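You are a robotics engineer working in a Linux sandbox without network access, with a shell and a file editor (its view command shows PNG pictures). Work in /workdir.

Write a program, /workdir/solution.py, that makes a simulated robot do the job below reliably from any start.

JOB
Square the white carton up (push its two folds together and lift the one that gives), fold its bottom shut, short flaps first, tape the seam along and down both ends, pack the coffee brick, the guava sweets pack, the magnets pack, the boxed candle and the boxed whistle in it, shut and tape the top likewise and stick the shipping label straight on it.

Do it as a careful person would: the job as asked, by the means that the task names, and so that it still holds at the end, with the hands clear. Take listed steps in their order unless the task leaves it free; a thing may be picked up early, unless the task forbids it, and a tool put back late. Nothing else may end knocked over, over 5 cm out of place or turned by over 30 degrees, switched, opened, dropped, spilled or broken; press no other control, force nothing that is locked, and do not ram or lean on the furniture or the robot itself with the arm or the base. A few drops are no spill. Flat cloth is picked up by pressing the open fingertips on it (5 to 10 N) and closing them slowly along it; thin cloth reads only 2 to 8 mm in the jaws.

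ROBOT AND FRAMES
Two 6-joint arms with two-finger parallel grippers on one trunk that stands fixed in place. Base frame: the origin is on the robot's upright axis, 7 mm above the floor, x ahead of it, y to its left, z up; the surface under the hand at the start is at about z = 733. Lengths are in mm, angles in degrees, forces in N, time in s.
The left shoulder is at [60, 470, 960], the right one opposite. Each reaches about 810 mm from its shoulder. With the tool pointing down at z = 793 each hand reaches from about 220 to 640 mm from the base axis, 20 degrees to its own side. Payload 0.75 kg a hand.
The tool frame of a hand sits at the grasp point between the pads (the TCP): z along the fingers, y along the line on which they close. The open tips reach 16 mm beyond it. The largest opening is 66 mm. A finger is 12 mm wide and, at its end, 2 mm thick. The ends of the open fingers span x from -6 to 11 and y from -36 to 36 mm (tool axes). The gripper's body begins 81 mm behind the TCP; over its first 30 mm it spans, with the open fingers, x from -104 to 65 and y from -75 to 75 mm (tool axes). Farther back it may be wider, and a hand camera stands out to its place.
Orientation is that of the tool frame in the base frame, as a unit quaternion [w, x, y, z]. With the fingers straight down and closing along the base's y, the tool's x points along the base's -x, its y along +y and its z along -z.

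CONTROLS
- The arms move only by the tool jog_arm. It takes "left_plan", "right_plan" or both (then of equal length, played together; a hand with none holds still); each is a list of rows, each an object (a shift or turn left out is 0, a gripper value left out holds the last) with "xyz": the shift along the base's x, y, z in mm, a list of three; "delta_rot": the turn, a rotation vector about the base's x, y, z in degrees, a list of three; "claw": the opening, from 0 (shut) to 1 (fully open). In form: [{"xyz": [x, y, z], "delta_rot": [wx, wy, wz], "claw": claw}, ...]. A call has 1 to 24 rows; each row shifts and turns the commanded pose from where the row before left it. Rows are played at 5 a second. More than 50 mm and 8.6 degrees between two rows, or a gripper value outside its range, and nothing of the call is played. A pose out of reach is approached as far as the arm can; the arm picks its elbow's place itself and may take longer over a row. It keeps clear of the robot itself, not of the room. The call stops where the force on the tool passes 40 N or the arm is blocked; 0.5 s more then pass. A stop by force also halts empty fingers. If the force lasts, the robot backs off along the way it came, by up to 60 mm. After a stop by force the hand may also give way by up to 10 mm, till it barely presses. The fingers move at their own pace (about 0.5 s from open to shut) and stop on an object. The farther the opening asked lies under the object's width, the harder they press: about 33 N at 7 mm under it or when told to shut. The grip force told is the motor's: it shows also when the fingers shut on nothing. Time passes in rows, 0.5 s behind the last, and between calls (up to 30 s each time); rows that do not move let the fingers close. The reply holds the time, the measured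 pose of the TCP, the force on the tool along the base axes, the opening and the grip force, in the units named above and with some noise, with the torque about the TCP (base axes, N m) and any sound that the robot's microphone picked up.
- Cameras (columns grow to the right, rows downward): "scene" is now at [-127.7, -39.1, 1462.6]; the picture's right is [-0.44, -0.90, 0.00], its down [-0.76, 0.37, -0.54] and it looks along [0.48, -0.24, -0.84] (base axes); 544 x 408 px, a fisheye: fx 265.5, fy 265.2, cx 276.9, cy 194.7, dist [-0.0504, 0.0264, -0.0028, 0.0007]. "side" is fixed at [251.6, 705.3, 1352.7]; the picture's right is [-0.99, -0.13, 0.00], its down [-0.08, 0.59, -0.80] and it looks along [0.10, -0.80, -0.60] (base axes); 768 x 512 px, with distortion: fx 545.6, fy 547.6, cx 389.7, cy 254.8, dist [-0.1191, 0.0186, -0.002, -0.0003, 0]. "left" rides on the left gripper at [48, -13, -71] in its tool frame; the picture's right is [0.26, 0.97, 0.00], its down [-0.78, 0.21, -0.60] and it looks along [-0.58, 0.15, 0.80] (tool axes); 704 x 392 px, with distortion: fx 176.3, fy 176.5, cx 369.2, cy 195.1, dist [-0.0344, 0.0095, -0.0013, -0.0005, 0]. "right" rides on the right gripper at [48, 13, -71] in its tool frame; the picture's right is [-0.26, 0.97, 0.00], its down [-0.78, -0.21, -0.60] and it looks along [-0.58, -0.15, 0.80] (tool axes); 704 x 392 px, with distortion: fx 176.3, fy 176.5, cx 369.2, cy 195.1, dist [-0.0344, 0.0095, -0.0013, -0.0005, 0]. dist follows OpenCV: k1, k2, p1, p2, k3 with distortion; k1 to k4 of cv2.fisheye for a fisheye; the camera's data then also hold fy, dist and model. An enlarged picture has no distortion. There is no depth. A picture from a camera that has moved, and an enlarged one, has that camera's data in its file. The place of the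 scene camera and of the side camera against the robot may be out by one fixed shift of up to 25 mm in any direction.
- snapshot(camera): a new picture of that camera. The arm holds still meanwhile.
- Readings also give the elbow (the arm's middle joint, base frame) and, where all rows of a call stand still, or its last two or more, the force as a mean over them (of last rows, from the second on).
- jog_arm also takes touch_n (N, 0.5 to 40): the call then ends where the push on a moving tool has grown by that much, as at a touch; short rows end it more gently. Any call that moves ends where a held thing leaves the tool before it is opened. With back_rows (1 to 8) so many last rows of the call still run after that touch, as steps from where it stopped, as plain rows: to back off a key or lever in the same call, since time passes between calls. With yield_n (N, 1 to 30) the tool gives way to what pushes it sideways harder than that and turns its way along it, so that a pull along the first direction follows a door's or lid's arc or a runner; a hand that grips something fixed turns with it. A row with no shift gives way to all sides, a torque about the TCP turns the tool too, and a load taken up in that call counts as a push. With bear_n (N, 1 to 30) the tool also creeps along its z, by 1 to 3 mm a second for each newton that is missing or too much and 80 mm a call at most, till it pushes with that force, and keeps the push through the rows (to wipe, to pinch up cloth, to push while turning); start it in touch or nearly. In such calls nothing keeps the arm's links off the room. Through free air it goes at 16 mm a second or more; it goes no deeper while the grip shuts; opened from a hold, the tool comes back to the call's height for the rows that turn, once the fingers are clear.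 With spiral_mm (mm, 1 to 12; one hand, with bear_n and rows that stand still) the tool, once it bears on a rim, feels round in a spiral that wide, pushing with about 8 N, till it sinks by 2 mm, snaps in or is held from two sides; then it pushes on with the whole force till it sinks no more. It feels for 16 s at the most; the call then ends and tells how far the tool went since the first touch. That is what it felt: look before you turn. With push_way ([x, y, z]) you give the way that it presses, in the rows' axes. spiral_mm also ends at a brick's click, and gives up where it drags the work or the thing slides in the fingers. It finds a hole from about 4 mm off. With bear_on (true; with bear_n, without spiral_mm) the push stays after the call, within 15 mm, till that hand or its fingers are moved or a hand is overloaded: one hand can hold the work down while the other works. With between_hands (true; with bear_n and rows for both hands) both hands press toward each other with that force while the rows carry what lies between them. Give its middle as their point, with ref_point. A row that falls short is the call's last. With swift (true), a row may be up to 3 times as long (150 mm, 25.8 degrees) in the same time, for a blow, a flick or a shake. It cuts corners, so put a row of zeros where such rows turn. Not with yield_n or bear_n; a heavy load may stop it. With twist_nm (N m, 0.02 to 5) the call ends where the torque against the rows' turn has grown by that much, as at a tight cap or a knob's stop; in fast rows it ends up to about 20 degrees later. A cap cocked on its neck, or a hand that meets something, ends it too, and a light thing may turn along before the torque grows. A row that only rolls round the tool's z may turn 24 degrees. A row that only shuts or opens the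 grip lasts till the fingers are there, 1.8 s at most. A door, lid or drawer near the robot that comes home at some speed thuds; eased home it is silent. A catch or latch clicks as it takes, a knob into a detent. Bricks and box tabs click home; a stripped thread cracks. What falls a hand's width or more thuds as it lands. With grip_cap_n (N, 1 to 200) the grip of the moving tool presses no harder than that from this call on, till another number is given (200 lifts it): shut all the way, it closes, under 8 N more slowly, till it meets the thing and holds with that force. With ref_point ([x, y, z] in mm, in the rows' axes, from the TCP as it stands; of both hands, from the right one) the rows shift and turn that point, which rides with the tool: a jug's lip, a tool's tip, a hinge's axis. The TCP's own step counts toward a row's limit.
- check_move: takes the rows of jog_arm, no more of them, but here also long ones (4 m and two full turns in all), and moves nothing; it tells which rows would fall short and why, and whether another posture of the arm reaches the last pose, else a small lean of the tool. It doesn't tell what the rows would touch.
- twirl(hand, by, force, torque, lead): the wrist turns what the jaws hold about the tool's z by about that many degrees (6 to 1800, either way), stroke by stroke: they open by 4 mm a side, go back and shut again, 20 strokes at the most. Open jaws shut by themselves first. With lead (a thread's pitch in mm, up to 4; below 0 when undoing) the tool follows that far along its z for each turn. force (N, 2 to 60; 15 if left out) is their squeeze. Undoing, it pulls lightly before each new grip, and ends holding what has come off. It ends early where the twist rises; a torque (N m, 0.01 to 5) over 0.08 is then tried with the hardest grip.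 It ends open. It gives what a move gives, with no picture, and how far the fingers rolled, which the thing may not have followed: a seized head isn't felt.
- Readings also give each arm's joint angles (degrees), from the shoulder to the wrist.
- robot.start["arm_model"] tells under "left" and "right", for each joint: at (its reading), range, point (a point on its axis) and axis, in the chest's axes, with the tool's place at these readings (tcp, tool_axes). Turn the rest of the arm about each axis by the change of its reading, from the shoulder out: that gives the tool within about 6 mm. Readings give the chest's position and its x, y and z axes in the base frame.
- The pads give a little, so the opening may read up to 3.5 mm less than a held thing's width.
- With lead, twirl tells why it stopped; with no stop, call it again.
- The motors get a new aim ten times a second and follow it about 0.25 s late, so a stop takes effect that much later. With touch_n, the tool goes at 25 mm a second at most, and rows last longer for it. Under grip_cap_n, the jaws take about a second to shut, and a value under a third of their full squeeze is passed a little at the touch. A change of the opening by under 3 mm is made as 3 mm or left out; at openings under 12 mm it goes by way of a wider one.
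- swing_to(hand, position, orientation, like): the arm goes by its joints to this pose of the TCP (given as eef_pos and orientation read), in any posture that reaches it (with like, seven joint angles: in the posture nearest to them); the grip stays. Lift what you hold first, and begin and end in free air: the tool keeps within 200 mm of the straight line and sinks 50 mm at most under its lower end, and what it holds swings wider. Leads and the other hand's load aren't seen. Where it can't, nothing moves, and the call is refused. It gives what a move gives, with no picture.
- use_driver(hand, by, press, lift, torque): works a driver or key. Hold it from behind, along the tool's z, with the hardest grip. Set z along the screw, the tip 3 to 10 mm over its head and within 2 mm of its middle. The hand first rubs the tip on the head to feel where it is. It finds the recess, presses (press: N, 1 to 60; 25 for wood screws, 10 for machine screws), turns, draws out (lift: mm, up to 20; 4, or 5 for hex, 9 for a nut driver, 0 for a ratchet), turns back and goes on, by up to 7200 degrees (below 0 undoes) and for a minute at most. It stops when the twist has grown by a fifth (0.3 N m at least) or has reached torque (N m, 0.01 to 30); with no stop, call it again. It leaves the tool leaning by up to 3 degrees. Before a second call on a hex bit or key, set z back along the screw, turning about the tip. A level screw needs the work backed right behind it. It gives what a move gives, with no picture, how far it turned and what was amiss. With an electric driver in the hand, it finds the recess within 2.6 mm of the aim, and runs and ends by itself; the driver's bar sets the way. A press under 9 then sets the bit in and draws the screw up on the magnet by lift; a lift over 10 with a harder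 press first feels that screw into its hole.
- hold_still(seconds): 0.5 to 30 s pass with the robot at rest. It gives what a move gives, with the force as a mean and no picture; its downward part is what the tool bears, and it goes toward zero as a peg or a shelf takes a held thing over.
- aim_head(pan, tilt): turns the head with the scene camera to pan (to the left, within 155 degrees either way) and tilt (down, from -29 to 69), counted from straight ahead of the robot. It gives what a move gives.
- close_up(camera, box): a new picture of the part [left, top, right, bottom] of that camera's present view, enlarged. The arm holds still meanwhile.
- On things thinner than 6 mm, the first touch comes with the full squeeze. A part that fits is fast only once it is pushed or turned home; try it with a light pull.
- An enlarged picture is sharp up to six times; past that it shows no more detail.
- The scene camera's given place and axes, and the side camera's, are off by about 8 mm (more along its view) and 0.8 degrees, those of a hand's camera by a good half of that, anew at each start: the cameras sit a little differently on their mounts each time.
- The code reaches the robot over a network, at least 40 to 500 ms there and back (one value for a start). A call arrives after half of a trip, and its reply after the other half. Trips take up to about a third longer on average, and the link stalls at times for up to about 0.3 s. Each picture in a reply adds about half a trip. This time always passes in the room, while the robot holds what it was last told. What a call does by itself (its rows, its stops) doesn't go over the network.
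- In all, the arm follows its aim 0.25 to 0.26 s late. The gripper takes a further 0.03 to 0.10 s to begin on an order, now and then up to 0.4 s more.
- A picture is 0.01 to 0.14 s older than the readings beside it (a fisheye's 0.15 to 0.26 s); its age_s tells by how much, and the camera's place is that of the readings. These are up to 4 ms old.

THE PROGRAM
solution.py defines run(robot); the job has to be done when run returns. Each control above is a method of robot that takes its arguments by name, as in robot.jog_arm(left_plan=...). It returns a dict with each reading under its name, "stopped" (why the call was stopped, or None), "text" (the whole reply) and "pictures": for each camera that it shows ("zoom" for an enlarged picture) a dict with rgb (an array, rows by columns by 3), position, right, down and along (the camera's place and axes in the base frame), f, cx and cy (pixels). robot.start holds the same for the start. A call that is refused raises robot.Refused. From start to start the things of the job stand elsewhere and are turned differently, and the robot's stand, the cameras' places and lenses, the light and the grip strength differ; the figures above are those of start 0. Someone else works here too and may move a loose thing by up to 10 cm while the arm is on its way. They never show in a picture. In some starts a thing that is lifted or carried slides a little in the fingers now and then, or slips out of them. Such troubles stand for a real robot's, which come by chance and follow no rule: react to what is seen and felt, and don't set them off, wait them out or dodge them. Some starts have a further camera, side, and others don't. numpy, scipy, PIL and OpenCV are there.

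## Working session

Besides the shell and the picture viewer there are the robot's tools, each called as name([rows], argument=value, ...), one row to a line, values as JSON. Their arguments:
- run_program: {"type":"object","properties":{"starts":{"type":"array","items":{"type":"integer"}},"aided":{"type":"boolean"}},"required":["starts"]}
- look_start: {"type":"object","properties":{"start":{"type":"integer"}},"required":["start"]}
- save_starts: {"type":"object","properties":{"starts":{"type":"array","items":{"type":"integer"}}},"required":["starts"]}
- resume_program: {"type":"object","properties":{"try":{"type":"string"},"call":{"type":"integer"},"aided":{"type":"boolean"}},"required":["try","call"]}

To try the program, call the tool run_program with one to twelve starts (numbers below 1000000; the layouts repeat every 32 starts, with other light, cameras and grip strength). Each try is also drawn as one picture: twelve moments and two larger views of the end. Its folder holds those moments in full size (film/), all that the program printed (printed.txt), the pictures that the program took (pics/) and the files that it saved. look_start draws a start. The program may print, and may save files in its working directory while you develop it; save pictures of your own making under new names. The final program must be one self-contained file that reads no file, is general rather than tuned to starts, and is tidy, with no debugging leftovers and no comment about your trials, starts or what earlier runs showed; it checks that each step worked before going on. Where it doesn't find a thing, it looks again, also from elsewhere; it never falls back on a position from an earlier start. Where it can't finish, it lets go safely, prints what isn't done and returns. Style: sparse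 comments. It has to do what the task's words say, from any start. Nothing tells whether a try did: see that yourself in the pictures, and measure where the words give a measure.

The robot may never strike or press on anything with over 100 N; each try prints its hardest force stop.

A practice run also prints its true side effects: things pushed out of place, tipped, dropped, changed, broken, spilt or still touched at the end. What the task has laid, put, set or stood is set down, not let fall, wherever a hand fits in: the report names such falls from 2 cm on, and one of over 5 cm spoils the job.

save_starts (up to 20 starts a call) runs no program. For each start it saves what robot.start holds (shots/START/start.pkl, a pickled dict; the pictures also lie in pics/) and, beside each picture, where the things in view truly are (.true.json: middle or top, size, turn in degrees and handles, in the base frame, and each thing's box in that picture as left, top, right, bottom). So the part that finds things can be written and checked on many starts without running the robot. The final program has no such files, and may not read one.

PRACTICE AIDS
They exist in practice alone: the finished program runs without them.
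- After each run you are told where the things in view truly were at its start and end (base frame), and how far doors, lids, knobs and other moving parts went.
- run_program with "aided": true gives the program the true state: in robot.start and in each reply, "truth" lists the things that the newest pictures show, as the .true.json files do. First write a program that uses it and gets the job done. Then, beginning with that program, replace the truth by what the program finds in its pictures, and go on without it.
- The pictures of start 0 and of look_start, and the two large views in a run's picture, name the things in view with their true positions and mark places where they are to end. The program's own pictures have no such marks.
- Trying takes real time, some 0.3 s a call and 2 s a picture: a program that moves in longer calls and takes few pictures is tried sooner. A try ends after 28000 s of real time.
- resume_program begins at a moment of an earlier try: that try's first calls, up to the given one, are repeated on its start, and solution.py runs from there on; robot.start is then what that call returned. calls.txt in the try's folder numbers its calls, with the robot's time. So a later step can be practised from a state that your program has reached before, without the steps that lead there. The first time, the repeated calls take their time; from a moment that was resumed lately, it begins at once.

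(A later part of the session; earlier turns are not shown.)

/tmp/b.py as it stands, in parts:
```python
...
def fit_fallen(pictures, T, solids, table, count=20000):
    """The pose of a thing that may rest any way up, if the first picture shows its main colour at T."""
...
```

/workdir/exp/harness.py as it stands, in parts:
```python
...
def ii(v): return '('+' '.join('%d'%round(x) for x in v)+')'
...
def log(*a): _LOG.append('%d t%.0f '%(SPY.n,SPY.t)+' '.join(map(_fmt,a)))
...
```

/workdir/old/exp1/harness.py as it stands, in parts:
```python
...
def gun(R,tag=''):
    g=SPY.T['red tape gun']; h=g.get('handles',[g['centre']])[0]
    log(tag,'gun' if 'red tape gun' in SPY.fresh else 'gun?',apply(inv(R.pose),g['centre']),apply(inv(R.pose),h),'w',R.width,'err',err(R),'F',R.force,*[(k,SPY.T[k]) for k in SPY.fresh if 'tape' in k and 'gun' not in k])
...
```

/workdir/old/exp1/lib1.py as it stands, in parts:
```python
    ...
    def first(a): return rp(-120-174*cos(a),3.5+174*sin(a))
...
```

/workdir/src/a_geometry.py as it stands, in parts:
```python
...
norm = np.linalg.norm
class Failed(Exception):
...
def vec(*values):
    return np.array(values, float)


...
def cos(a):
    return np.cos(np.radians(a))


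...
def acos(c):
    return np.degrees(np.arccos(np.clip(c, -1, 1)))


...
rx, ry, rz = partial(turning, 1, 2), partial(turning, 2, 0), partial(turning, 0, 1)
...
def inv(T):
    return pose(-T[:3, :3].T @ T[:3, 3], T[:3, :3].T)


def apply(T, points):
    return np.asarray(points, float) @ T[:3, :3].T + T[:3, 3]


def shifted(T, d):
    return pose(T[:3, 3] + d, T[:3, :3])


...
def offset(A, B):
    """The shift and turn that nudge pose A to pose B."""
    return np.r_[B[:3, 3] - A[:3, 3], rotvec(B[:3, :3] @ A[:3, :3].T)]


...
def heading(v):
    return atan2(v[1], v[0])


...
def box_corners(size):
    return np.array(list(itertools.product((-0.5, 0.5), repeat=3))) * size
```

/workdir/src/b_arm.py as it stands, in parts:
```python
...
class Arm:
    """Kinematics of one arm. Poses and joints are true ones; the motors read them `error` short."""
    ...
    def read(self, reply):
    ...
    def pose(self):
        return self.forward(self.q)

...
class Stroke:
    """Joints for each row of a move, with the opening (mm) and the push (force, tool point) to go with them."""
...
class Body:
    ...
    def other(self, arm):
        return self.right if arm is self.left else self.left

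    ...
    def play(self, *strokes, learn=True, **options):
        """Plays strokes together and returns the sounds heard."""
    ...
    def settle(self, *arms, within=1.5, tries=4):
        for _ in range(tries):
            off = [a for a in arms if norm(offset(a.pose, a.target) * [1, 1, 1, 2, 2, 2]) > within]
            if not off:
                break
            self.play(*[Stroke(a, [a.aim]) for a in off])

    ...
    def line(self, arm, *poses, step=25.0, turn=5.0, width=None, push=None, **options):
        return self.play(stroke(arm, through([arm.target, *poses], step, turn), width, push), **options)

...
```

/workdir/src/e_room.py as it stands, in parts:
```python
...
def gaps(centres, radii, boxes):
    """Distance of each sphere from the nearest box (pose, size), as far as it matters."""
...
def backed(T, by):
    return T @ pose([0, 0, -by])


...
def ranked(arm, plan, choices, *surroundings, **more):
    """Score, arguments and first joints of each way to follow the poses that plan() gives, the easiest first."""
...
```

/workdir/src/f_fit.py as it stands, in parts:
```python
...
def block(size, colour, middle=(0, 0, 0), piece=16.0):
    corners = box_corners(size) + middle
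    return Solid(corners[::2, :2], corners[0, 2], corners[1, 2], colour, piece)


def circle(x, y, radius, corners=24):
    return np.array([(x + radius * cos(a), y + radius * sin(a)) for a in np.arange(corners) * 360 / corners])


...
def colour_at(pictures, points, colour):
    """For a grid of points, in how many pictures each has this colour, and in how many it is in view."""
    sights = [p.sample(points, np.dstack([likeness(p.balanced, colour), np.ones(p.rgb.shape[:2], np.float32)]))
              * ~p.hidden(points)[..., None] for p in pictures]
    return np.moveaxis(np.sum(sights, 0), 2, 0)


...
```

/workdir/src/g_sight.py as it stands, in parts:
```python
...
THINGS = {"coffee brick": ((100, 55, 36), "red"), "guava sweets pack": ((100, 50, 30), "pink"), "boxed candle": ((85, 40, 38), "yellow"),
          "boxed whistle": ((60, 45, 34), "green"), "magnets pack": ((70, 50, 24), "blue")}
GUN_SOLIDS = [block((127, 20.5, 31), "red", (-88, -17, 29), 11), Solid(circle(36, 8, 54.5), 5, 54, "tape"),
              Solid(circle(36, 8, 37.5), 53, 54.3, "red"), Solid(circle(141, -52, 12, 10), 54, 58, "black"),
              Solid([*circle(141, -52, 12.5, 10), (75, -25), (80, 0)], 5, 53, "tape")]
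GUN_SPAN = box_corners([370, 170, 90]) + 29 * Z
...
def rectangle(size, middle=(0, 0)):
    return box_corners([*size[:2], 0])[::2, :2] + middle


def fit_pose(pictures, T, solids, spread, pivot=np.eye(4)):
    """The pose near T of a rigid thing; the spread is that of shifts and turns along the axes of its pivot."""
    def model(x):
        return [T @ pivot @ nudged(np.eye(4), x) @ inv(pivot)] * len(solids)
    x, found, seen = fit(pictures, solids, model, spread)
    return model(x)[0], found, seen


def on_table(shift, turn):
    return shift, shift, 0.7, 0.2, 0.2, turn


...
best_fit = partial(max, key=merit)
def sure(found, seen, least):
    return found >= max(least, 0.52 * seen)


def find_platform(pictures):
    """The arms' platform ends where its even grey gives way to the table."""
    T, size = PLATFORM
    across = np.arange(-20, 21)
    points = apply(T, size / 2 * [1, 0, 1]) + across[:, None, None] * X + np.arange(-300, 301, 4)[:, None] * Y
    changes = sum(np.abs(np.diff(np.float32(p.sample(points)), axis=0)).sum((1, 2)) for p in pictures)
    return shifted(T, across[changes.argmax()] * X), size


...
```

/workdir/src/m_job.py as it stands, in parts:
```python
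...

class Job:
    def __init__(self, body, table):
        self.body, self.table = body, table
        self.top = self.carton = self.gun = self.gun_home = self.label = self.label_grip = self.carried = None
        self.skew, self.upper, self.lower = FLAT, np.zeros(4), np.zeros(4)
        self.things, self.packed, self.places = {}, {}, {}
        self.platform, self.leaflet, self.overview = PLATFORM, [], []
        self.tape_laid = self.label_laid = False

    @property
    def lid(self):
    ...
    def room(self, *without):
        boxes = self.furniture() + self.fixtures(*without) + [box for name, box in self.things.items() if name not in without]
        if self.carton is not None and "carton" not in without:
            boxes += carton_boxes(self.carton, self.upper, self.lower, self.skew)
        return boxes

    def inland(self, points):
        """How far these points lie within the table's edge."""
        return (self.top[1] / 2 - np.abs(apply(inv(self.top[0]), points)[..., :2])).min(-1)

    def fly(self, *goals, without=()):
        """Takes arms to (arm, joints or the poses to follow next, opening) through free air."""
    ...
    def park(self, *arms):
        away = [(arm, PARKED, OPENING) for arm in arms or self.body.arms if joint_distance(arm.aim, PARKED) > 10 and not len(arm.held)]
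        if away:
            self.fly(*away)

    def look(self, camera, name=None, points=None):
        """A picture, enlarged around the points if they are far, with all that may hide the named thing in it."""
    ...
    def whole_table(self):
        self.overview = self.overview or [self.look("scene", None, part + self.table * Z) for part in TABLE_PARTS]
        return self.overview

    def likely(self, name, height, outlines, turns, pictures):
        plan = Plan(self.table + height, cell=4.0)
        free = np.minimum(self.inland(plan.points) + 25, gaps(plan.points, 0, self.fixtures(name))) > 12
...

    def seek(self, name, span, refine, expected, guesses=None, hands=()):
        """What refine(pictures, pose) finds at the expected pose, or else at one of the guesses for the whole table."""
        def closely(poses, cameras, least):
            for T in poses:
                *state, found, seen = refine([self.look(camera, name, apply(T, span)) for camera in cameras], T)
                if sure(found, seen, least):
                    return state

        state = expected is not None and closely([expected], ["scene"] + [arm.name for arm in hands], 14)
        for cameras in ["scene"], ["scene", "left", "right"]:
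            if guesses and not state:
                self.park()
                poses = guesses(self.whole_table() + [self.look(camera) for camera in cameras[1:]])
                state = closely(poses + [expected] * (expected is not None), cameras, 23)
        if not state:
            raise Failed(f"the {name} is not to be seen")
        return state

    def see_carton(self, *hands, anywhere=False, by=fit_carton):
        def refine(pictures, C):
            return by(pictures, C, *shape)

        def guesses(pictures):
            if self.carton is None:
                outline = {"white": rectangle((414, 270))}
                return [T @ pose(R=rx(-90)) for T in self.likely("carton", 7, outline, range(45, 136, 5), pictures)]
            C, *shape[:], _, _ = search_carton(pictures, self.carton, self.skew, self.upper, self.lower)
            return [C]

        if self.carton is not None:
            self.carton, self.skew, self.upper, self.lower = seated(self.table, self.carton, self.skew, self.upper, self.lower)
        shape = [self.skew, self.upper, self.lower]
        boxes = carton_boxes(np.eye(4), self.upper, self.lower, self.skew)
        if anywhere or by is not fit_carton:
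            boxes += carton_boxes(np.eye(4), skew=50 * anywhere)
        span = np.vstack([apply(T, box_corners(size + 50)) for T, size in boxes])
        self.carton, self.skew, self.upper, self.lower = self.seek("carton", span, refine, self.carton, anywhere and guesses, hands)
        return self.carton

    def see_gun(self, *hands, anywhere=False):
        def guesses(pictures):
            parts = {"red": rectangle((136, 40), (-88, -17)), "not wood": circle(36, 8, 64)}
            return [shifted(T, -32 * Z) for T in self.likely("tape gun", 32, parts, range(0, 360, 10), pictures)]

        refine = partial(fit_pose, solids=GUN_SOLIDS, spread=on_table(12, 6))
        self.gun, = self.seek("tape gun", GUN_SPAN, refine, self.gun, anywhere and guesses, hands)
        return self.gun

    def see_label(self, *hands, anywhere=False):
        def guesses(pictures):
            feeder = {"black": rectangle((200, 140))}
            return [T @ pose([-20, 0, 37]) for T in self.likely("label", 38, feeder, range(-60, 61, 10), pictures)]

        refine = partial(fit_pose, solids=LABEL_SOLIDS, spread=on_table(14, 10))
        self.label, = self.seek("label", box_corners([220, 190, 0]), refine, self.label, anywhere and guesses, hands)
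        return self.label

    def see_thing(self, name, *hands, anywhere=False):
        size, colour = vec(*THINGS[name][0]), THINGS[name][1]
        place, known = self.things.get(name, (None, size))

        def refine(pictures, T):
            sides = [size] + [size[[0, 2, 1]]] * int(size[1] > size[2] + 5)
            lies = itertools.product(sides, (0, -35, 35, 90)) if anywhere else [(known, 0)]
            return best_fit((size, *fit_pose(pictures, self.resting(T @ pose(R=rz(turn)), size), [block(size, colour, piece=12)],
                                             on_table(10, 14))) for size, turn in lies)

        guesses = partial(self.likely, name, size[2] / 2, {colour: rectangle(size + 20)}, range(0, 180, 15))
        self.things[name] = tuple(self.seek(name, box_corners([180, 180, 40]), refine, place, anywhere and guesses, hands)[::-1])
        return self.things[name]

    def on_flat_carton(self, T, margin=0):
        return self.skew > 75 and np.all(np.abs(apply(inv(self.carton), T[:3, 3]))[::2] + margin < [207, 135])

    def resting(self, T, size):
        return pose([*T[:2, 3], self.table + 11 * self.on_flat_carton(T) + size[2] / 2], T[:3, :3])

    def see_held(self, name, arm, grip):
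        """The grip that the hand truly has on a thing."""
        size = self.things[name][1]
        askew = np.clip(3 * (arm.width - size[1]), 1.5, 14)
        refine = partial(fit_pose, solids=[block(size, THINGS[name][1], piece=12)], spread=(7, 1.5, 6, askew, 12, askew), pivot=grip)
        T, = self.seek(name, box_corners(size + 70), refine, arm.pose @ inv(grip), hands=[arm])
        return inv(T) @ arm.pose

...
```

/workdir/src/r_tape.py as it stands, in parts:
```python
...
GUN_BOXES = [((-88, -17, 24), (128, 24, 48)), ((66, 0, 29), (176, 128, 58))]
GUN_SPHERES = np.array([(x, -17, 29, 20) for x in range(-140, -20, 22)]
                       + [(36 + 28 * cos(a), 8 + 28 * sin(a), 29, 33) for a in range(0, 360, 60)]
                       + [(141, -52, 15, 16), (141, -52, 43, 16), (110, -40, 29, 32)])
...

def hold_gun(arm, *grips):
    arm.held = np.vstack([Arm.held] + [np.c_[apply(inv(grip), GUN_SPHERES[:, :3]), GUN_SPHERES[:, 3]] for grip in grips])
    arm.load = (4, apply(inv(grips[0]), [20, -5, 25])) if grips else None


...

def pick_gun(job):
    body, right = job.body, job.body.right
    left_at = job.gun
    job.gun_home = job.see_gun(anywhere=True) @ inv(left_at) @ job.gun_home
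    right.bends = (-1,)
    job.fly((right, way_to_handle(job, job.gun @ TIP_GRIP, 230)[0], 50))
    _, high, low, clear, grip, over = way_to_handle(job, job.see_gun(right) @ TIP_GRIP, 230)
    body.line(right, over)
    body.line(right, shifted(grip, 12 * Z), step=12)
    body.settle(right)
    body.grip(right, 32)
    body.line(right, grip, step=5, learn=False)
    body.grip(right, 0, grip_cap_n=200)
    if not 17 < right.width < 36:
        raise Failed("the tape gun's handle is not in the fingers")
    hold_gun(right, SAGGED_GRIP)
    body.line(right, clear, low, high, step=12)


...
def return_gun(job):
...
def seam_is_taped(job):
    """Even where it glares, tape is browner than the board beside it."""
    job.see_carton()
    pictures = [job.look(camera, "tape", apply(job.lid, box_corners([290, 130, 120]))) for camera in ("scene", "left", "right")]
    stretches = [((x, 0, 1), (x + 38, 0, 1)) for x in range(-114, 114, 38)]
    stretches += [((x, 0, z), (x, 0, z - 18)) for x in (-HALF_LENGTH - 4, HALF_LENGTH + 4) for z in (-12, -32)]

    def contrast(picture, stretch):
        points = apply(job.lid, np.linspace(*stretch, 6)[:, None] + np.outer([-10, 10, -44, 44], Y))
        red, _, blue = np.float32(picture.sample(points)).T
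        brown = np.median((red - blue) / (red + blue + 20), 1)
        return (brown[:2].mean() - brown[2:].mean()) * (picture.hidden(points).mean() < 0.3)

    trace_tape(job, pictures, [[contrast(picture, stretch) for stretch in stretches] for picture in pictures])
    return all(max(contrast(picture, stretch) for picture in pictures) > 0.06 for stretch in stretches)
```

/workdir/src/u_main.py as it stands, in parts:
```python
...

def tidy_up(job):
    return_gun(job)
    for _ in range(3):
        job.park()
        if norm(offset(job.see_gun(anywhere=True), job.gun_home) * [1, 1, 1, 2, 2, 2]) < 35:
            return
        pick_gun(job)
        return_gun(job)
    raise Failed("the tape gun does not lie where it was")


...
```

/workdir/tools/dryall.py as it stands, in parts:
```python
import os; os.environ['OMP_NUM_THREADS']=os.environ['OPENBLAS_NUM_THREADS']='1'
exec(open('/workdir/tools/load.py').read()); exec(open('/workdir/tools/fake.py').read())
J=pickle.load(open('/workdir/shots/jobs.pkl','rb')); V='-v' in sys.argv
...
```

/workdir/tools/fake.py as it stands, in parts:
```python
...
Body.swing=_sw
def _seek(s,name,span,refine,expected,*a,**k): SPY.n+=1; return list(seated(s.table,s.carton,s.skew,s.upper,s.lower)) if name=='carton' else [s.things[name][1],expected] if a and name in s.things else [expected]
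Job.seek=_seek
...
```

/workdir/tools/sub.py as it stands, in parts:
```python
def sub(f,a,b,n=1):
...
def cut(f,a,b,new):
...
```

```bash
cd /workdir && cat > /tmp/e.py <<'EOF'
exec(open('/workdir/tools/sub.py').read())
sub('src/g_sight.py','''def find_platform''','''def fit_fallen(pictures, T, solids, count=20000):
    """The pose of a thing that may rest any way up, if the first picture shows its main colour at T."""
    random, ray = np.random.default_rng(0), T[:3, 3] - pictures[0].eye
    turns = Rotation.from_quat(random.normal(size=(count, 4))).as_matrix()
    spots = random.choice(np.vstack([random.choice(s.pieces[:, 0], (500, 4)).mean(1) for s in solids if s.colour == solids[0].colour]), count)
    places = T[:3, 3] + random.uniform(-20, 50, (count, 1)) * ray / ray[2] - np.einsum("nij,nj->ni", turns, spots)
    cover = 0
    for solid, colour in zip(solids, (solids[0].colour, "not wood")):
        inner = 0.8 * random.choice(solid.pieces[:, 0], 40) + 0.2 * solid.pieces.mean((0, 1))
        shown, seen = colour_at(pictures, inner @ turns.swapaxes(1, 2) + places[:, None], colour)
        cover += (shown - 0.3 * seen).mean(1)
    fits = [(pose(places[k], turns[k]), 0, 0) for k in np.argsort(cover)[-70:]]
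    for number, spread in ((70, 14), (12, 12), (4, 5)) if cover.max() > 0 else ():
        fits = sorted((fit_pose(pictures, T, solids, [spread] * 6) for T, _, _ in fits[-number:]), key=merit)
    return fits[-1]


def levelled(T, height):
    return pose([*T[:2, 3], height], rz(heading(T[:3, 0])))


def face_up(T, size):
    """The same box with its z axis up, or toward the robot if it stands on end."""
    roll = max(range(0, 360, 90), key=lambda a: T[:3, :3] @ rx(a) @ Z @ [-0.2, 0, 1])
    return T @ pose(R=rx(roll)), size[[0, 2, 1]] if roll % 180 else size


def find_platform''')
cut('src/m_job.py','    def seek(','    def see_carton','''    def seek(self, name, span, refine, expected, guesses=None, hands=(), solids=None):
        """What refine(pictures, pose) finds at the expected pose, or else at one of the guesses for the whole table.

        Given its solids, the thing is also sought as it might have fallen."""
        def closely(T, cameras, least=23, refine=refine, span=span):
            result = refine([self.look(camera, name, apply(T, span)) for camera in cameras], T)
            if sure(*result[-2:], least):
                yield result

        def sightings():
            if expected is not None:
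                yield from closely(expected, ["scene"] + [arm.name for arm in hands], 14)
            for cameras in (CAMERAS[:1], CAMERAS) if guesses else ():
                self.park()
                pictures = self.whole_table() + [self.look(camera) for camera in cameras[1:]]
                for T in guesses(pictures) + [expected] * (expected is not None):
                    yield from closely(T, cameras)
            if guesses and solids:
                for T in self.likely(name, 25, {solids[0].colour: circle(0, 0, 30)}, [0], pictures):
                    yield from closely(T, CAMERAS, refine=partial(fit_fallen, solids=solids), span=box_corners([2.2, 2.2, 0.6]) * span.max())

        fair = []
        for *state, found, seen in sightings():
            fair.append((found / seen, state))
            if found > 0.64 * seen:
                break
        if not fair:
            raise Failed(f"the {name} is not to be seen")
        return max(fair, key=lambda sighting: sighting[0])[1]

''')
cut('src/m_job.py','        refine = partial(fit_pose, solids=GUN_SOLIDS, spread=on_table(12, 6))','    def see_label','''        def refine(pictures, T):
            if self.lies_flat(T):
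                return fit_pose(pictures, levelled(T, self.table), GUN_SOLIDS, on_table(12, 6))
            return fit_pose(pictures, T, GUN_SOLIDS, [6] * 6)

        self.gun, = self.seek("tape gun", GUN_SPAN, refine, self.gun, anywhere and guesses, hands, GUN_SOLIDS)
        return self.gun

    def lies_flat(self, T, height=0):
        return norm(offset(T, levelled(T, self.table + height))) < 12

''')
cut('src/m_job.py','    def see_thing','    def see_held(','''    def see_thing(self, name, *hands, anywhere=False):
        place, size = self.things.get(name, (None, vec(*THINGS[name][0])))
        solids = [block(size, THINGS[name][1], piece=12)]

        def refine(pictures, T):
            ground = levelled(T, self.table + 11 * self.on_flat_carton(T))
            sides = [pose(size[2] / 2 * Z)] + [pose(size[1] / 2 * Z, rx(90))] * int(anywhere and abs(size[1] - size[2]) > 5)
            starts = [(ground @ pose(R=rz(turn)) @ side, on_table(10, 14)) for side in sides for turn in (0, -35, 35, 90)[:1 + 3 * anywhere]]
            starts += [(T, [6] * 6)] * (not self.lies_flat(T, size[2] / 2))
            return best_fit(fit_pose(pictures, T, solids, spread) for T, spread in starts)

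        guesses = partial(self.likely, name, size[2] / 2, {solids[0].colour: rectangle(size + 20)}, range(0, 180, 15))
        T, = self.seek(name, box_corners([180, 180, 40]), refine, place, anywhere and guesses, hands, solids)
        self.things[name] = face_up(T, size)
        return self.things[name]

    def on_flat_carton(self, T, margin=0):
        return self.skew > 75 and np.all(np.abs(apply(inv(self.carton), T[:3, 3]))[::2] + margin < [207, 135])

''')
sub('src/m_job.py','''

class Job:''','''
CAMERAS = "scene", "left", "right"


class Job:''')
sub('src/r_tape.py','for camera in ("scene", "left", "right")]','for camera in CAMERAS]')
cut('src/r_tape.py','def pick_gun(job):','    right.bends = (-1,)','''def gun_distance(job, T):
    return norm(offset(T, job.gun_home) * [1, 1, 1, 2, 2, 2]) + 10 * acos(T[2, 2])


def gun_rests(job):
    """Free places for the tape gun that are nearer to how it lay at first than it is now, the nearest first."""
    corners, boxes = np.vstack([solid.pieces[:, 0] for solid in GUN_SOLIDS]), job.room("tape gun")[1:]
    spots = [job.gun_home[:2, 3], job.gun[:2, 3], *itertools.product(range(360, 600, 70), range(-500, 100, 90))]
    turns = [job.gun_home[:3, :3] @ rz(turn) @ rx(roll) for turn in range(0, 360, 45) for roll in (0, 30, -30, 90, -90)]
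    rests = [pose([*spot, job.table + 5 - (corners @ R[2]).min()], R) for spot in spots for R in turns]
    for T in sorted(rests, key=partial(gun_distance, job)):
        centres = apply(T, GUN_SPHERES[:, :3])
        free = min(gaps(centres, GUN_SPHERES[:, 3], boxes).min(), job.inland(centres[6:]).min()) > 0
        if (free or T is rests[0]) and gun_distance(job, T) < 0.8 * gun_distance(job, job.gun):
            yield T


def right_gun(job):
    """Takes a fallen tape gun by whichever faces of its handle a hand gets at, and lays it down in a better way."""
    body, boxes = job.body, job.room("tape gun")

    def grip(x, roll, slant, turn, lean=0):
        return pose([x, -17, 29], rx(roll + lean) @ ry(slant) @ rz(turn) @ rx(180)) @ pose([-3.5, 0, 0])

    def way(gun, *hold):
        T = gun @ grip(*hold)
        return [backed(T, 70), T, shifted(T, gun[:3, 0] * [50, 50, 0] + 170 * Z)]

    def plans():
        choices = (-60, -85), range(0, 360, 90), (0, -25, 25, -50, 50), (0, 180), (0, -15, 15)
        roll_box = job.gun @ pose(GUN_BOXES[1][0]), vec(*GUN_BOXES[1][1])
        lifts = sorted(((np.abs(hold) @ [0.05, 0, 0.1, 0, 0.2] - min(score, 6), arm, hold, q) for arm in body.arms
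                        for score, hold, q in ranked(arm, partial(way, job.gun), choices, boxes + [roll_box], 56) if score > -3), key=lambda lift: lift[0])
        for rest in gun_rests(job):
            for _, arm, hold, q in lifts[:40]:
                if any(score > -3 and q[4] * there[4] > 0 for score, _, there in ranked(arm, partial(way, rest, *hold[:4]), [], boxes, 44)):
                    yield rest, arm, hold, q
        raise Failed("no hand gets at the fallen tape gun")

    rest, arm, hold, q = next(plans())
    log("plan gun", arm.name, hold, ii(offset(job.gun_home, job.gun)), ii(offset(job.gun_home, rest)))
    job.park(body.other(arm))
    job.fly((arm, q, 56))
    before, at, over = way(job.see_gun(arm), *hold)
    body.line(arm, before, backed(at, 35), step=15)
    body.settle(arm)
    body.line(arm, at, step=6, learn=False)
    body.grip(arm, 0, grip_cap_n=200)
    if not 15 < arm.width < 40:
        raise Failed("the tape gun's handle is not in the fingers")
    T, job.gun = grip(*hold[:4]), None
    arm.held = gun_spheres(T, T @ pose(R=ry(-47 * cos(hold[1] + hold[3]))))
    body.line(arm, over, step=10, learn=False)
    before, at, over = way(rest, *hold[:4])
    job.fly((arm, [over, at, before], None))
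    body.line(arm, at, step=7, learn=False)
    body.play(Stroke(arm, [arm.aim] * 8, np.linspace(arm.width - 4, 46, 8)), learn=False)
    arm.held, job.gun = Arm.held, rest
    body.line(arm, before)


def ready_gun(job, within):
    for _ in range(5):
        if gun_distance(job, job.see_gun(anywhere=True)) < within:
            return
        right_gun(job)
    raise Failed("the tape gun does not lie where it was")


def pick_gun(job):
    body, right = job.body, job.body.right
    left_at = job.gun
    if left_at is not None and gun_distance(job, left_at) < 35:  # it belongs where someone else may have put it since
        job.gun_home = job.see_gun(anywhere=True) @ inv(left_at) @ job.gun_home
    ready_gun(job, 70)
''')
cut('src/r_tape.py','def hold_gun','    arm.load = (4','''def gun_spheres(*grips):
    return np.vstack([Arm.held] + [np.c_[apply(inv(grip), GUN_SPHERES[:, :3]), GUN_SPHERES[:, 3]] for grip in grips])


def hold_gun(arm, *grips):
    arm.held = gun_spheres(*grips)
''')
cut('src/u_main.py','def tidy_up','STEPS =','''def tidy_up(job):
    return_gun(job)
    ready_gun(job, 35)
    job.park()


''')
sub('tools/fake.py',"[s.things[name][1],expected] if a and name in s.things else [expected]","[expected]")
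EOF
python3 /tmp/e.py; cat tools/build.py; ls runs/093_start83/ck_*; python3 - <<'EOF'
import re,glob,collections,numpy as np
R=collections.defaultdict(list)
for f in glob.glob('/workdir/runs/093_start8[01236]/log.txt')+glob.glob('/workdir/runs/093_start77/log.txt'):
    for l in open(f):
        m=re.search(r' (see_\w+) (?:\S+! )*(\d+)/(\d+) ',l)
        if m: R[m[1]].append(int(m[2])/int(m[3]))
for k,v in R.items(): print(k,len(v),np.percentile(v,[0,2,10,50]).round(2))
EOF
```

```text
import os,sys,glob,base64,re
src='\n\n'.join(open(f).read() for f in sorted(glob.glob('/workdir/src/*.py')))
res='None'
if len(sys.argv)>2:
    f=sorted(glob.glob(f'/workdir/runs/{sys.argv[2]+("" if "start" in sys.argv[2] else "*")}/ck_{sys.argv[3]}_*.pkl'))[0]; n=int(re.findall(r'_(\d+).pkl',f)[0])
    res='(%r,%d)'%(base64.b64encode(open(f,'rb').read()).decode(),n); print('resume',f.split('/')[3],n,len(res))
out=src+open('/workdir/exp/harness.py').read()+open('/workdir/exp/lib1.py').read()+open(f'/workdir/exp/{sys.argv[1]}.py').read()+'\nTRIES=%s\nSTOP=%s\nRESUME='%(os.environ.get('TRIES',3),os.environ.get('STOP','len(STEPS)'))+res+'\n'
compile(out,'solution.py','exec'); open('/workdir/solution.py','w').write(out)
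runs/093_start83/ck_flip_268.pkl
runs/093_start83/ck_fold1_148.pkl
runs/093_start83/ck_fold2_426.pkl
runs/093_start83/ck_label_571.pkl
runs/093_start83/ck_pack_373.pkl
runs/093_start83/ck_room_46.pkl
runs/093_start83/ck_square_96.pkl
runs/093_start83/ck_stand_110.pkl
runs/093_start83/ck_survey_45.pkl
runs/093_start83/ck_tape1_244.pkl
runs/093_start83/ck_tape2_516.pkl
runs/093_start83/ck_tidy_573.pkl
see_carton 313 [0.6  0.66 0.71 0.82]
see_label 26 [0.94 0.94 0.95 1.  ]
see_gun 71 [0.84 0.84 0.86 0.93]
see_thing 152 [0.74 0.77 0.9  0.99]
see_held_gun 60 [0.74 0.75 0.8  0.86]
see_held 42 [0.55 0.59 0.75 0.9 ]
see_held_label 6 [0.79 0.79 0.79 0.85]
see_stuck_label 6 [0.71 0.71 0.72 0.76]
```

```bash
cd /workdir && wc -l src/*.py && cat tools/build.py && cat tools/final.py && cat tools/s.sh && ls exp tools && ls | head -50
```

```text
   129 src/a_geometry.py
   286 src/b_arm.py
    82 src/c_camera.py
   156 src/d_calib.py
   214 src/e_room.py
   166 src/f_fit.py
   155 src/g_sight.py
    49 src/l_places.py
   231 src/m_job.py
   108 src/n_square.py
   187 src/o_carry.py
   114 src/p_flaps.py
   309 src/r_tape.py
   220 src/s_pack.py
    96 src/t_label.py
   138 src/u_main.py
  2640 total
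import os,sys,glob,base64,re
src='\n\n'.join(open(f).read() for f in sorted(glob.glob('/workdir/src/*.py')))
res='None'
if len(sys.argv)>2:
    f=sorted(glob.glob(f'/workdir/runs/{sys.argv[2]+("" if "start" in sys.argv[2] else "*")}/ck_{sys.argv[3]}_*.pkl'))[0]; n=int(re.findall(r'_(\d+).pkl',f)[0])
    res='(%r,%d)'%(base64.b64encode(open(f,'rb').read()).decode(),n); print('resume',f.split('/')[3],n,len(res))
out=src+open('/workdir/exp/harness.py').read()+open('/workdir/exp/lib1.py').read()+open(f'/workdir/exp/{sys.argv[1]}.py').read()+'\nTRIES=%s\nSTOP=%s\nRESUME='%(os.environ.get('TRIES',3),os.environ.get('STOP','len(STEPS)'))+res+'\n'
compile(out,'solution.py','exec'); open('/workdir/solution.py','w').write(out)
# strips the dev calls and writes the final solution.py
import glob,re
src='\n\n'.join(open(f).read() for f in sorted(glob.glob('/workdir/src/*.py')))
src=re.sub(r'^ +(log|keep|shot|trace_\w+)\(.*\n','',src,flags=re.M)
compile(src,'solution.py','exec'); open('/workdir/solution.py','w').write(src); print(src.count('\n'),'lines')
#!/bin/bash
# summary of runs: last checkpoint + troubles
for d in /workdir/runs/$1*; do echo "== $(basename $d) $(grep CHECKPOINT $d/log.txt | tail -${2:-2} | awk '{printf "%s:%s ",$4,$1}')"; grep -E "TROUBLE|GAVE UP [^F]|FAILED|thud" $d/log.txt | grep -vE "${X:-^$}" | sed -E 's/^([0-9]+) t[0-9]+/\1/; s/TROUBLE //; s/a move was stopped: //; s/; the commanded pose is now the measured one//; s/\(the readings are from after the stop\)//; s/([a-z_>]+):[0-9]+>/\1>/g' | cut -c1-${W:-190} | head -${N:-7}; done
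exp:
full.py
harness.py
lib1.py
probe.py

tools:
build.py
cal.py
carry.py
d.sh
dry.py
dryall.py
fake.py
final.py
fmap.py
g.py
kp.py
l.sh
last.sh
lay.py
layouts.py
load.py
mkjobs.py
mont.py
multi.sh
ratio.py
s.sh
slidetest.py
sub.py
tr.py
truth.py
vis.py
wall2.py
wmap.py
exp
old
pics
runs
shots
solution.py
src
start0
tools
view
```

```bash
cd /workdir && cat src/m_job.py
```

```text
# ---------------------------------------------------------------- what is known of the work

CAMERAS = "scene", "left", "right"


class Job:
    def __init__(self, body, table):
        self.body, self.table = body, table
        self.top = self.carton = self.gun = self.gun_home = self.label = self.label_grip = self.carried = None
        self.skew, self.upper, self.lower = FLAT, np.zeros(4), np.zeros(4)
        self.things, self.packed, self.places = {}, {}, {}
        self.platform, self.leaflet, self.overview = PLATFORM, [], []
        self.tape_laid = self.label_laid = False

    @property
    def lid(self):
        """The frame of the shut upper face: x to the left end, y toward the robot."""
        return self.carton @ pose([0, 0, HALF_HEIGHT + BOARD / 2])

    @property
    def gun_held(self):
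        return any(arm.load for arm in self.body.arms)

    def furniture(self):
        return [(pose([600, 0, self.table - 50]), vec(1200, 2000, 100)), self.platform, *ARM_BASES]

    def fixtures(self, *without):
        boxes = list(self.leaflet)
        if self.label is not None and "label" not in without:
            boxes.append((self.label @ pose([14, 0, -37]), vec(144, 120, 76)))
        if self.gun is not None and not self.gun_held and "tape gun" not in without:
            boxes += [(self.gun @ pose(middle), vec(*size)) for middle, size in GUN_BOXES]
        return boxes

    def room(self, *without):
        boxes = self.furniture() + self.fixtures(*without) + [box for name, box in self.things.items() if name not in without]
        if self.carton is not None and "carton" not in without:
            boxes += carton_boxes(self.carton, self.upper, self.lower, self.skew)
        return boxes

    def inland(self, points):
        """How far these points lie within the table's edge."""
        return (self.top[1] / 2 - np.abs(apply(inv(self.top[0]), points)[..., :2])).min(-1)

    def fly(self, *goals, without=()):
        """Takes arms to (arm, joints or the poses to follow next, opening) through free air."""
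        goals = [(arm, entry(arm, to) if isinstance(to, list) else to, width) for arm, to, width in goals]
        for arm, q, _ in goals:
            if q is None:
                raise Failed(f"the {arm.name} arm does not reach")
        self.overview = []
        travel(self.body, self.room(*without), *goals)

    def park(self, *arms):
        away = [(arm, PARKED, OPENING) for arm in arms or self.body.arms if joint_distance(arm.aim, PARKED) > 10 and not len(arm.held)]
        if away:
            self.fly(*away)

    def look(self, camera, name=None, points=None):
        """A picture, enlarged around the points if they are far, with all that may hide the named thing in it."""
        body = self.body
        wide = points is None or camera != "scene" and norm(points.mean(0) - getattr(body, camera).pose[:3, 3]) < 180
        picture = body.snapshot(camera) if wide else body.close_up(camera, points)
        picture.balanced = np.float32(picture.rgb * body.balance[camera])
        centres, radii = zip(*[arm_spheres(arm, arm.q, arm.width, bare=True) for arm in body.arms])
        picture.spheres = np.hstack(centres)[0], np.hstack(radii)
        picture.boxes = [(self.platform[0], self.platform[1] + 4)] + (self.room(name)[2:] if name else [])
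        return picture

    def whole_table(self):
        self.overview = self.overview or [self.look("scene", None, part + self.table * Z) for part in TABLE_PARTS]
        return self.overview

    def likely(self, name, height, outlines, turns, pictures):
        plan = Plan(self.table + height, cell=4.0)
        free = np.minimum(self.inland(plan.points) + 25, gaps(plan.points, 0, self.fixtures(name))) > 12
        return candidates(pictures, plan, outlines, turns, 3, free)

    def seek(self, name, span, refine, expected, guesses=None, hands=(), solids=None):
        """What refine(pictures, pose) finds at the expected pose, or else at one of the guesses for the whole table.

        Given its solids, the thing is also sought as it might have fallen."""
        def closely(T, cameras, least=23, refine=refine, span=span):
            result = refine([self.look(camera, name, apply(T, span)) for camera in cameras], T)
            if sure(*result[-2:], least):
                yield result

        def sightings():
            if expected is not None:
                yield from closely(expected, ["scene"] + [arm.name for arm in hands], 14)
            for cameras in (CAMERAS[:1], CAMERAS) if guesses else ():
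                self.park()
                pictures = self.whole_table() + [self.look(camera) for camera in cameras[1:]]
                for T in guesses(pictures) + [expected] * (expected is not None):
                    yield from closely(T, cameras)
            if guesses and solids:
                for T in self.likely(name, 25, {solids[0].colour: circle(0, 0, 30)}, [0], pictures):
                    yield from closely(T, CAMERAS, refine=partial(fit_fallen, solids=solids), span=box_corners([2.2, 2.2, 0.6]) * span.max())

        fair = []
        for *state, found, seen in sightings():
            fair.append((found / seen, state))
            if found > 0.64 * seen:
                break
        if not fair:
            raise Failed(f"the {name} is not to be seen")
        return max(fair, key=lambda sighting: sighting[0])[1]

    def see_carton(self, *hands, anywhere=False, by=fit_carton):
        def refine(pictures, C):
            return by(pictures, C, *shape)

        def guesses(pictures):
            if self.carton is None:
                outline = {"white": rectangle((414, 270))}
                return [T @ pose(R=rx(-90)) for T in self.likely("carton", 7, outline, range(45, 136, 5), pictures)]
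            C, *shape[:], _, _ = search_carton(pictures, self.carton, self.skew, self.upper, self.lower)
            return [C]

        if self.carton is not None:
            self.carton, self.skew, self.upper, self.lower = seated(self.table, self.carton, self.skew, self.upper, self.lower)
        shape = [self.skew, self.upper, self.lower]
        boxes = carton_boxes(np.eye(4), self.upper, self.lower, self.skew)
        if anywhere or by is not fit_carton:
            boxes += carton_boxes(np.eye(4), skew=50 * anywhere)
        span = np.vstack([apply(T, box_corners(size + 50)) for T, size in boxes])
        self.carton, self.skew, self.upper, self.lower = self.seek("carton", span, refine, self.carton, anywhere and guesses, hands)
        return self.carton

    def see_gun(self, *hands, anywhere=False):
        def guesses(pictures):
            parts = {"red": rectangle((136, 40), (-88, -17)), "not wood": circle(36, 8, 64)}
            return [shifted(T, -32 * Z) for T in self.likely("tape gun", 32, parts, range(0, 360, 10), pictures)]

        def refine(pictures, T):
            if self.lies_flat(T):
                return fit_pose(pictures, levelled(T, self.table), GUN_SOLIDS, on_table(12, 6))
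            return fit_pose(pictures, T, GUN_SOLIDS, [6] * 6)

        self.gun, = self.seek("tape gun", GUN_SPAN, refine, self.gun, anywhere and guesses, hands, GUN_SOLIDS)
        return self.gun

    def lies_flat(self, T, height=0):
        return norm(offset(T, levelled(T, self.table + height))) < 12

    def see_label(self, *hands, anywhere=False):
        def guesses(pictures):
            feeder = {"black": rectangle((200, 140))}
            return [T @ pose([-20, 0, 37]) for T in self.likely("label", 38, feeder, range(-60, 61, 10), pictures)]

        refine = partial(fit_pose, solids=LABEL_SOLIDS, spread=on_table(14, 10))
        self.label, = self.seek("label", box_corners([220, 190, 0]), refine, self.label, anywhere and guesses, hands)
        return self.label

    def see_thing(self, name, *hands, anywhere=False):
        place, size = self.things.get(name, (None, vec(*THINGS[name][0])))
        solids = [block(size, THINGS[name][1], piece=12)]

        def refine(pictures, T):
            ground = levelled(T, self.table + 11 * self.on_flat_carton(T))
            sides = [pose(size[2] / 2 * Z)] + [pose(size[1] / 2 * Z, rx(90))] * int(anywhere and abs(size[1] - size[2]) > 5)
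            starts = [(ground @ pose(R=rz(turn)) @ side, on_table(10, 14)) for side in sides for turn in (0, -35, 35, 90)[:1 + 3 * anywhere]]
            starts += [(T, [6] * 6)] * (not self.lies_flat(T, size[2] / 2))
            return best_fit(fit_pose(pictures, T, solids, spread) for T, spread in starts)

        guesses = partial(self.likely, name, size[2] / 2, {solids[0].colour: rectangle(size + 20)}, range(0, 180, 15))
        T, = self.seek(name, box_corners([180, 180, 40]), refine, place, anywhere and guesses, hands, solids)
        self.things[name] = face_up(T, size)
        return self.things[name]

    def on_flat_carton(self, T, margin=0):
        return self.skew > 75 and np.all(np.abs(apply(inv(self.carton), T[:3, 3]))[::2] + margin < [207, 135])

    def see_held(self, name, arm, grip):
        """The grip that the hand truly has on a thing."""
        size = self.things[name][1]
        askew = np.clip(3 * (arm.width - size[1]), 1.5, 14)
        refine = partial(fit_pose, solids=[block(size, THINGS[name][1], piece=12)], spread=(7, 1.5, 6, askew, 12, askew), pivot=grip)
        T, = self.seek(name, box_corners(size + 70), refine, arm.pose @ inv(grip), hands=[arm])
        return inv(T) @ arm.pose

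    def see_held_gun(self, arm, grip, sags=(0,)):
        def refine(pictures, T):
            pivot = grip @ pose([3.5, 0, 6.6])
            return best_fit(fit_pose(pictures, T @ pivot @ pose(R=ry(-sag)) @ inv(pivot), GUN_SOLIDS, (6, 6, 6, 3, 6, 4), pivot)
                            for sag in sags)

        T, = self.seek("tape gun", GUN_SPAN, refine, arm.pose @ inv(grip))
        return inv(T) @ arm.pose

    def see_held_label(self):
        """Finds the grip on the label as it will be once that lies flat."""
        pinch, right, grip = pose(LABEL_PINCH), self.body.right, self.label_grip

        def refine(pictures, hanging):
            def model(x, droop=LABEL_DROOP):
                return [right.pose @ inv(grip) @ pinch @ pose(x[:3], rz(x[3]) @ ry(droop + x[4]) @ rx(x[5])) @ inv(pinch)]
            x, found, seen = fit(pictures, LABEL_SOLIDS, model, (5, 10, 2, 8, 8, 2))
            return model(x * [1, 1, 0, 1, 0, 0], 0)[0], found, seen

        T, = self.seek("label", box_corners([170, 150, 70]) - 35 * Z, refine, right.pose @ inv(grip))
        self.label_grip = inv(T) @ right.pose
        return self.label_grip

    def see_stuck_label(self):
        refine = partial(fit_pose, solids=LABEL_SOLIDS, spread=on_table(10, 8))
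        T, = self.seek("label", box_corners([220, 190, 0]), refine, self.lid @ pose(LABEL_SPOT + Z))
        return inv(self.lid) @ T

    def survey(self):
        wide = self.look("scene")
        self.platform = find_platform(self.whole_table())
        self.top = find_table(wide, self.table)
        self.leaflet = find_leaflet(wide, self.top[0])
        for see in self.sightings():
            see(anywhere=True)
        self.gun_home = self.gun

    def sightings(self):
        yield partial(self.see_carton, by=fit_flaps)
        if self.label_grip is None:
            yield self.see_label
        if not self.gun_held:
            yield self.see_gun
        yield from [partial(self.see_thing, name) for name in THINGS if name not in self.packed]

    def look_round(self):
        """What is hidden is taken to lie where it was last seen."""
        for see in self.sightings():
            with suppress(Failed):
                see(anywhere=True)
```

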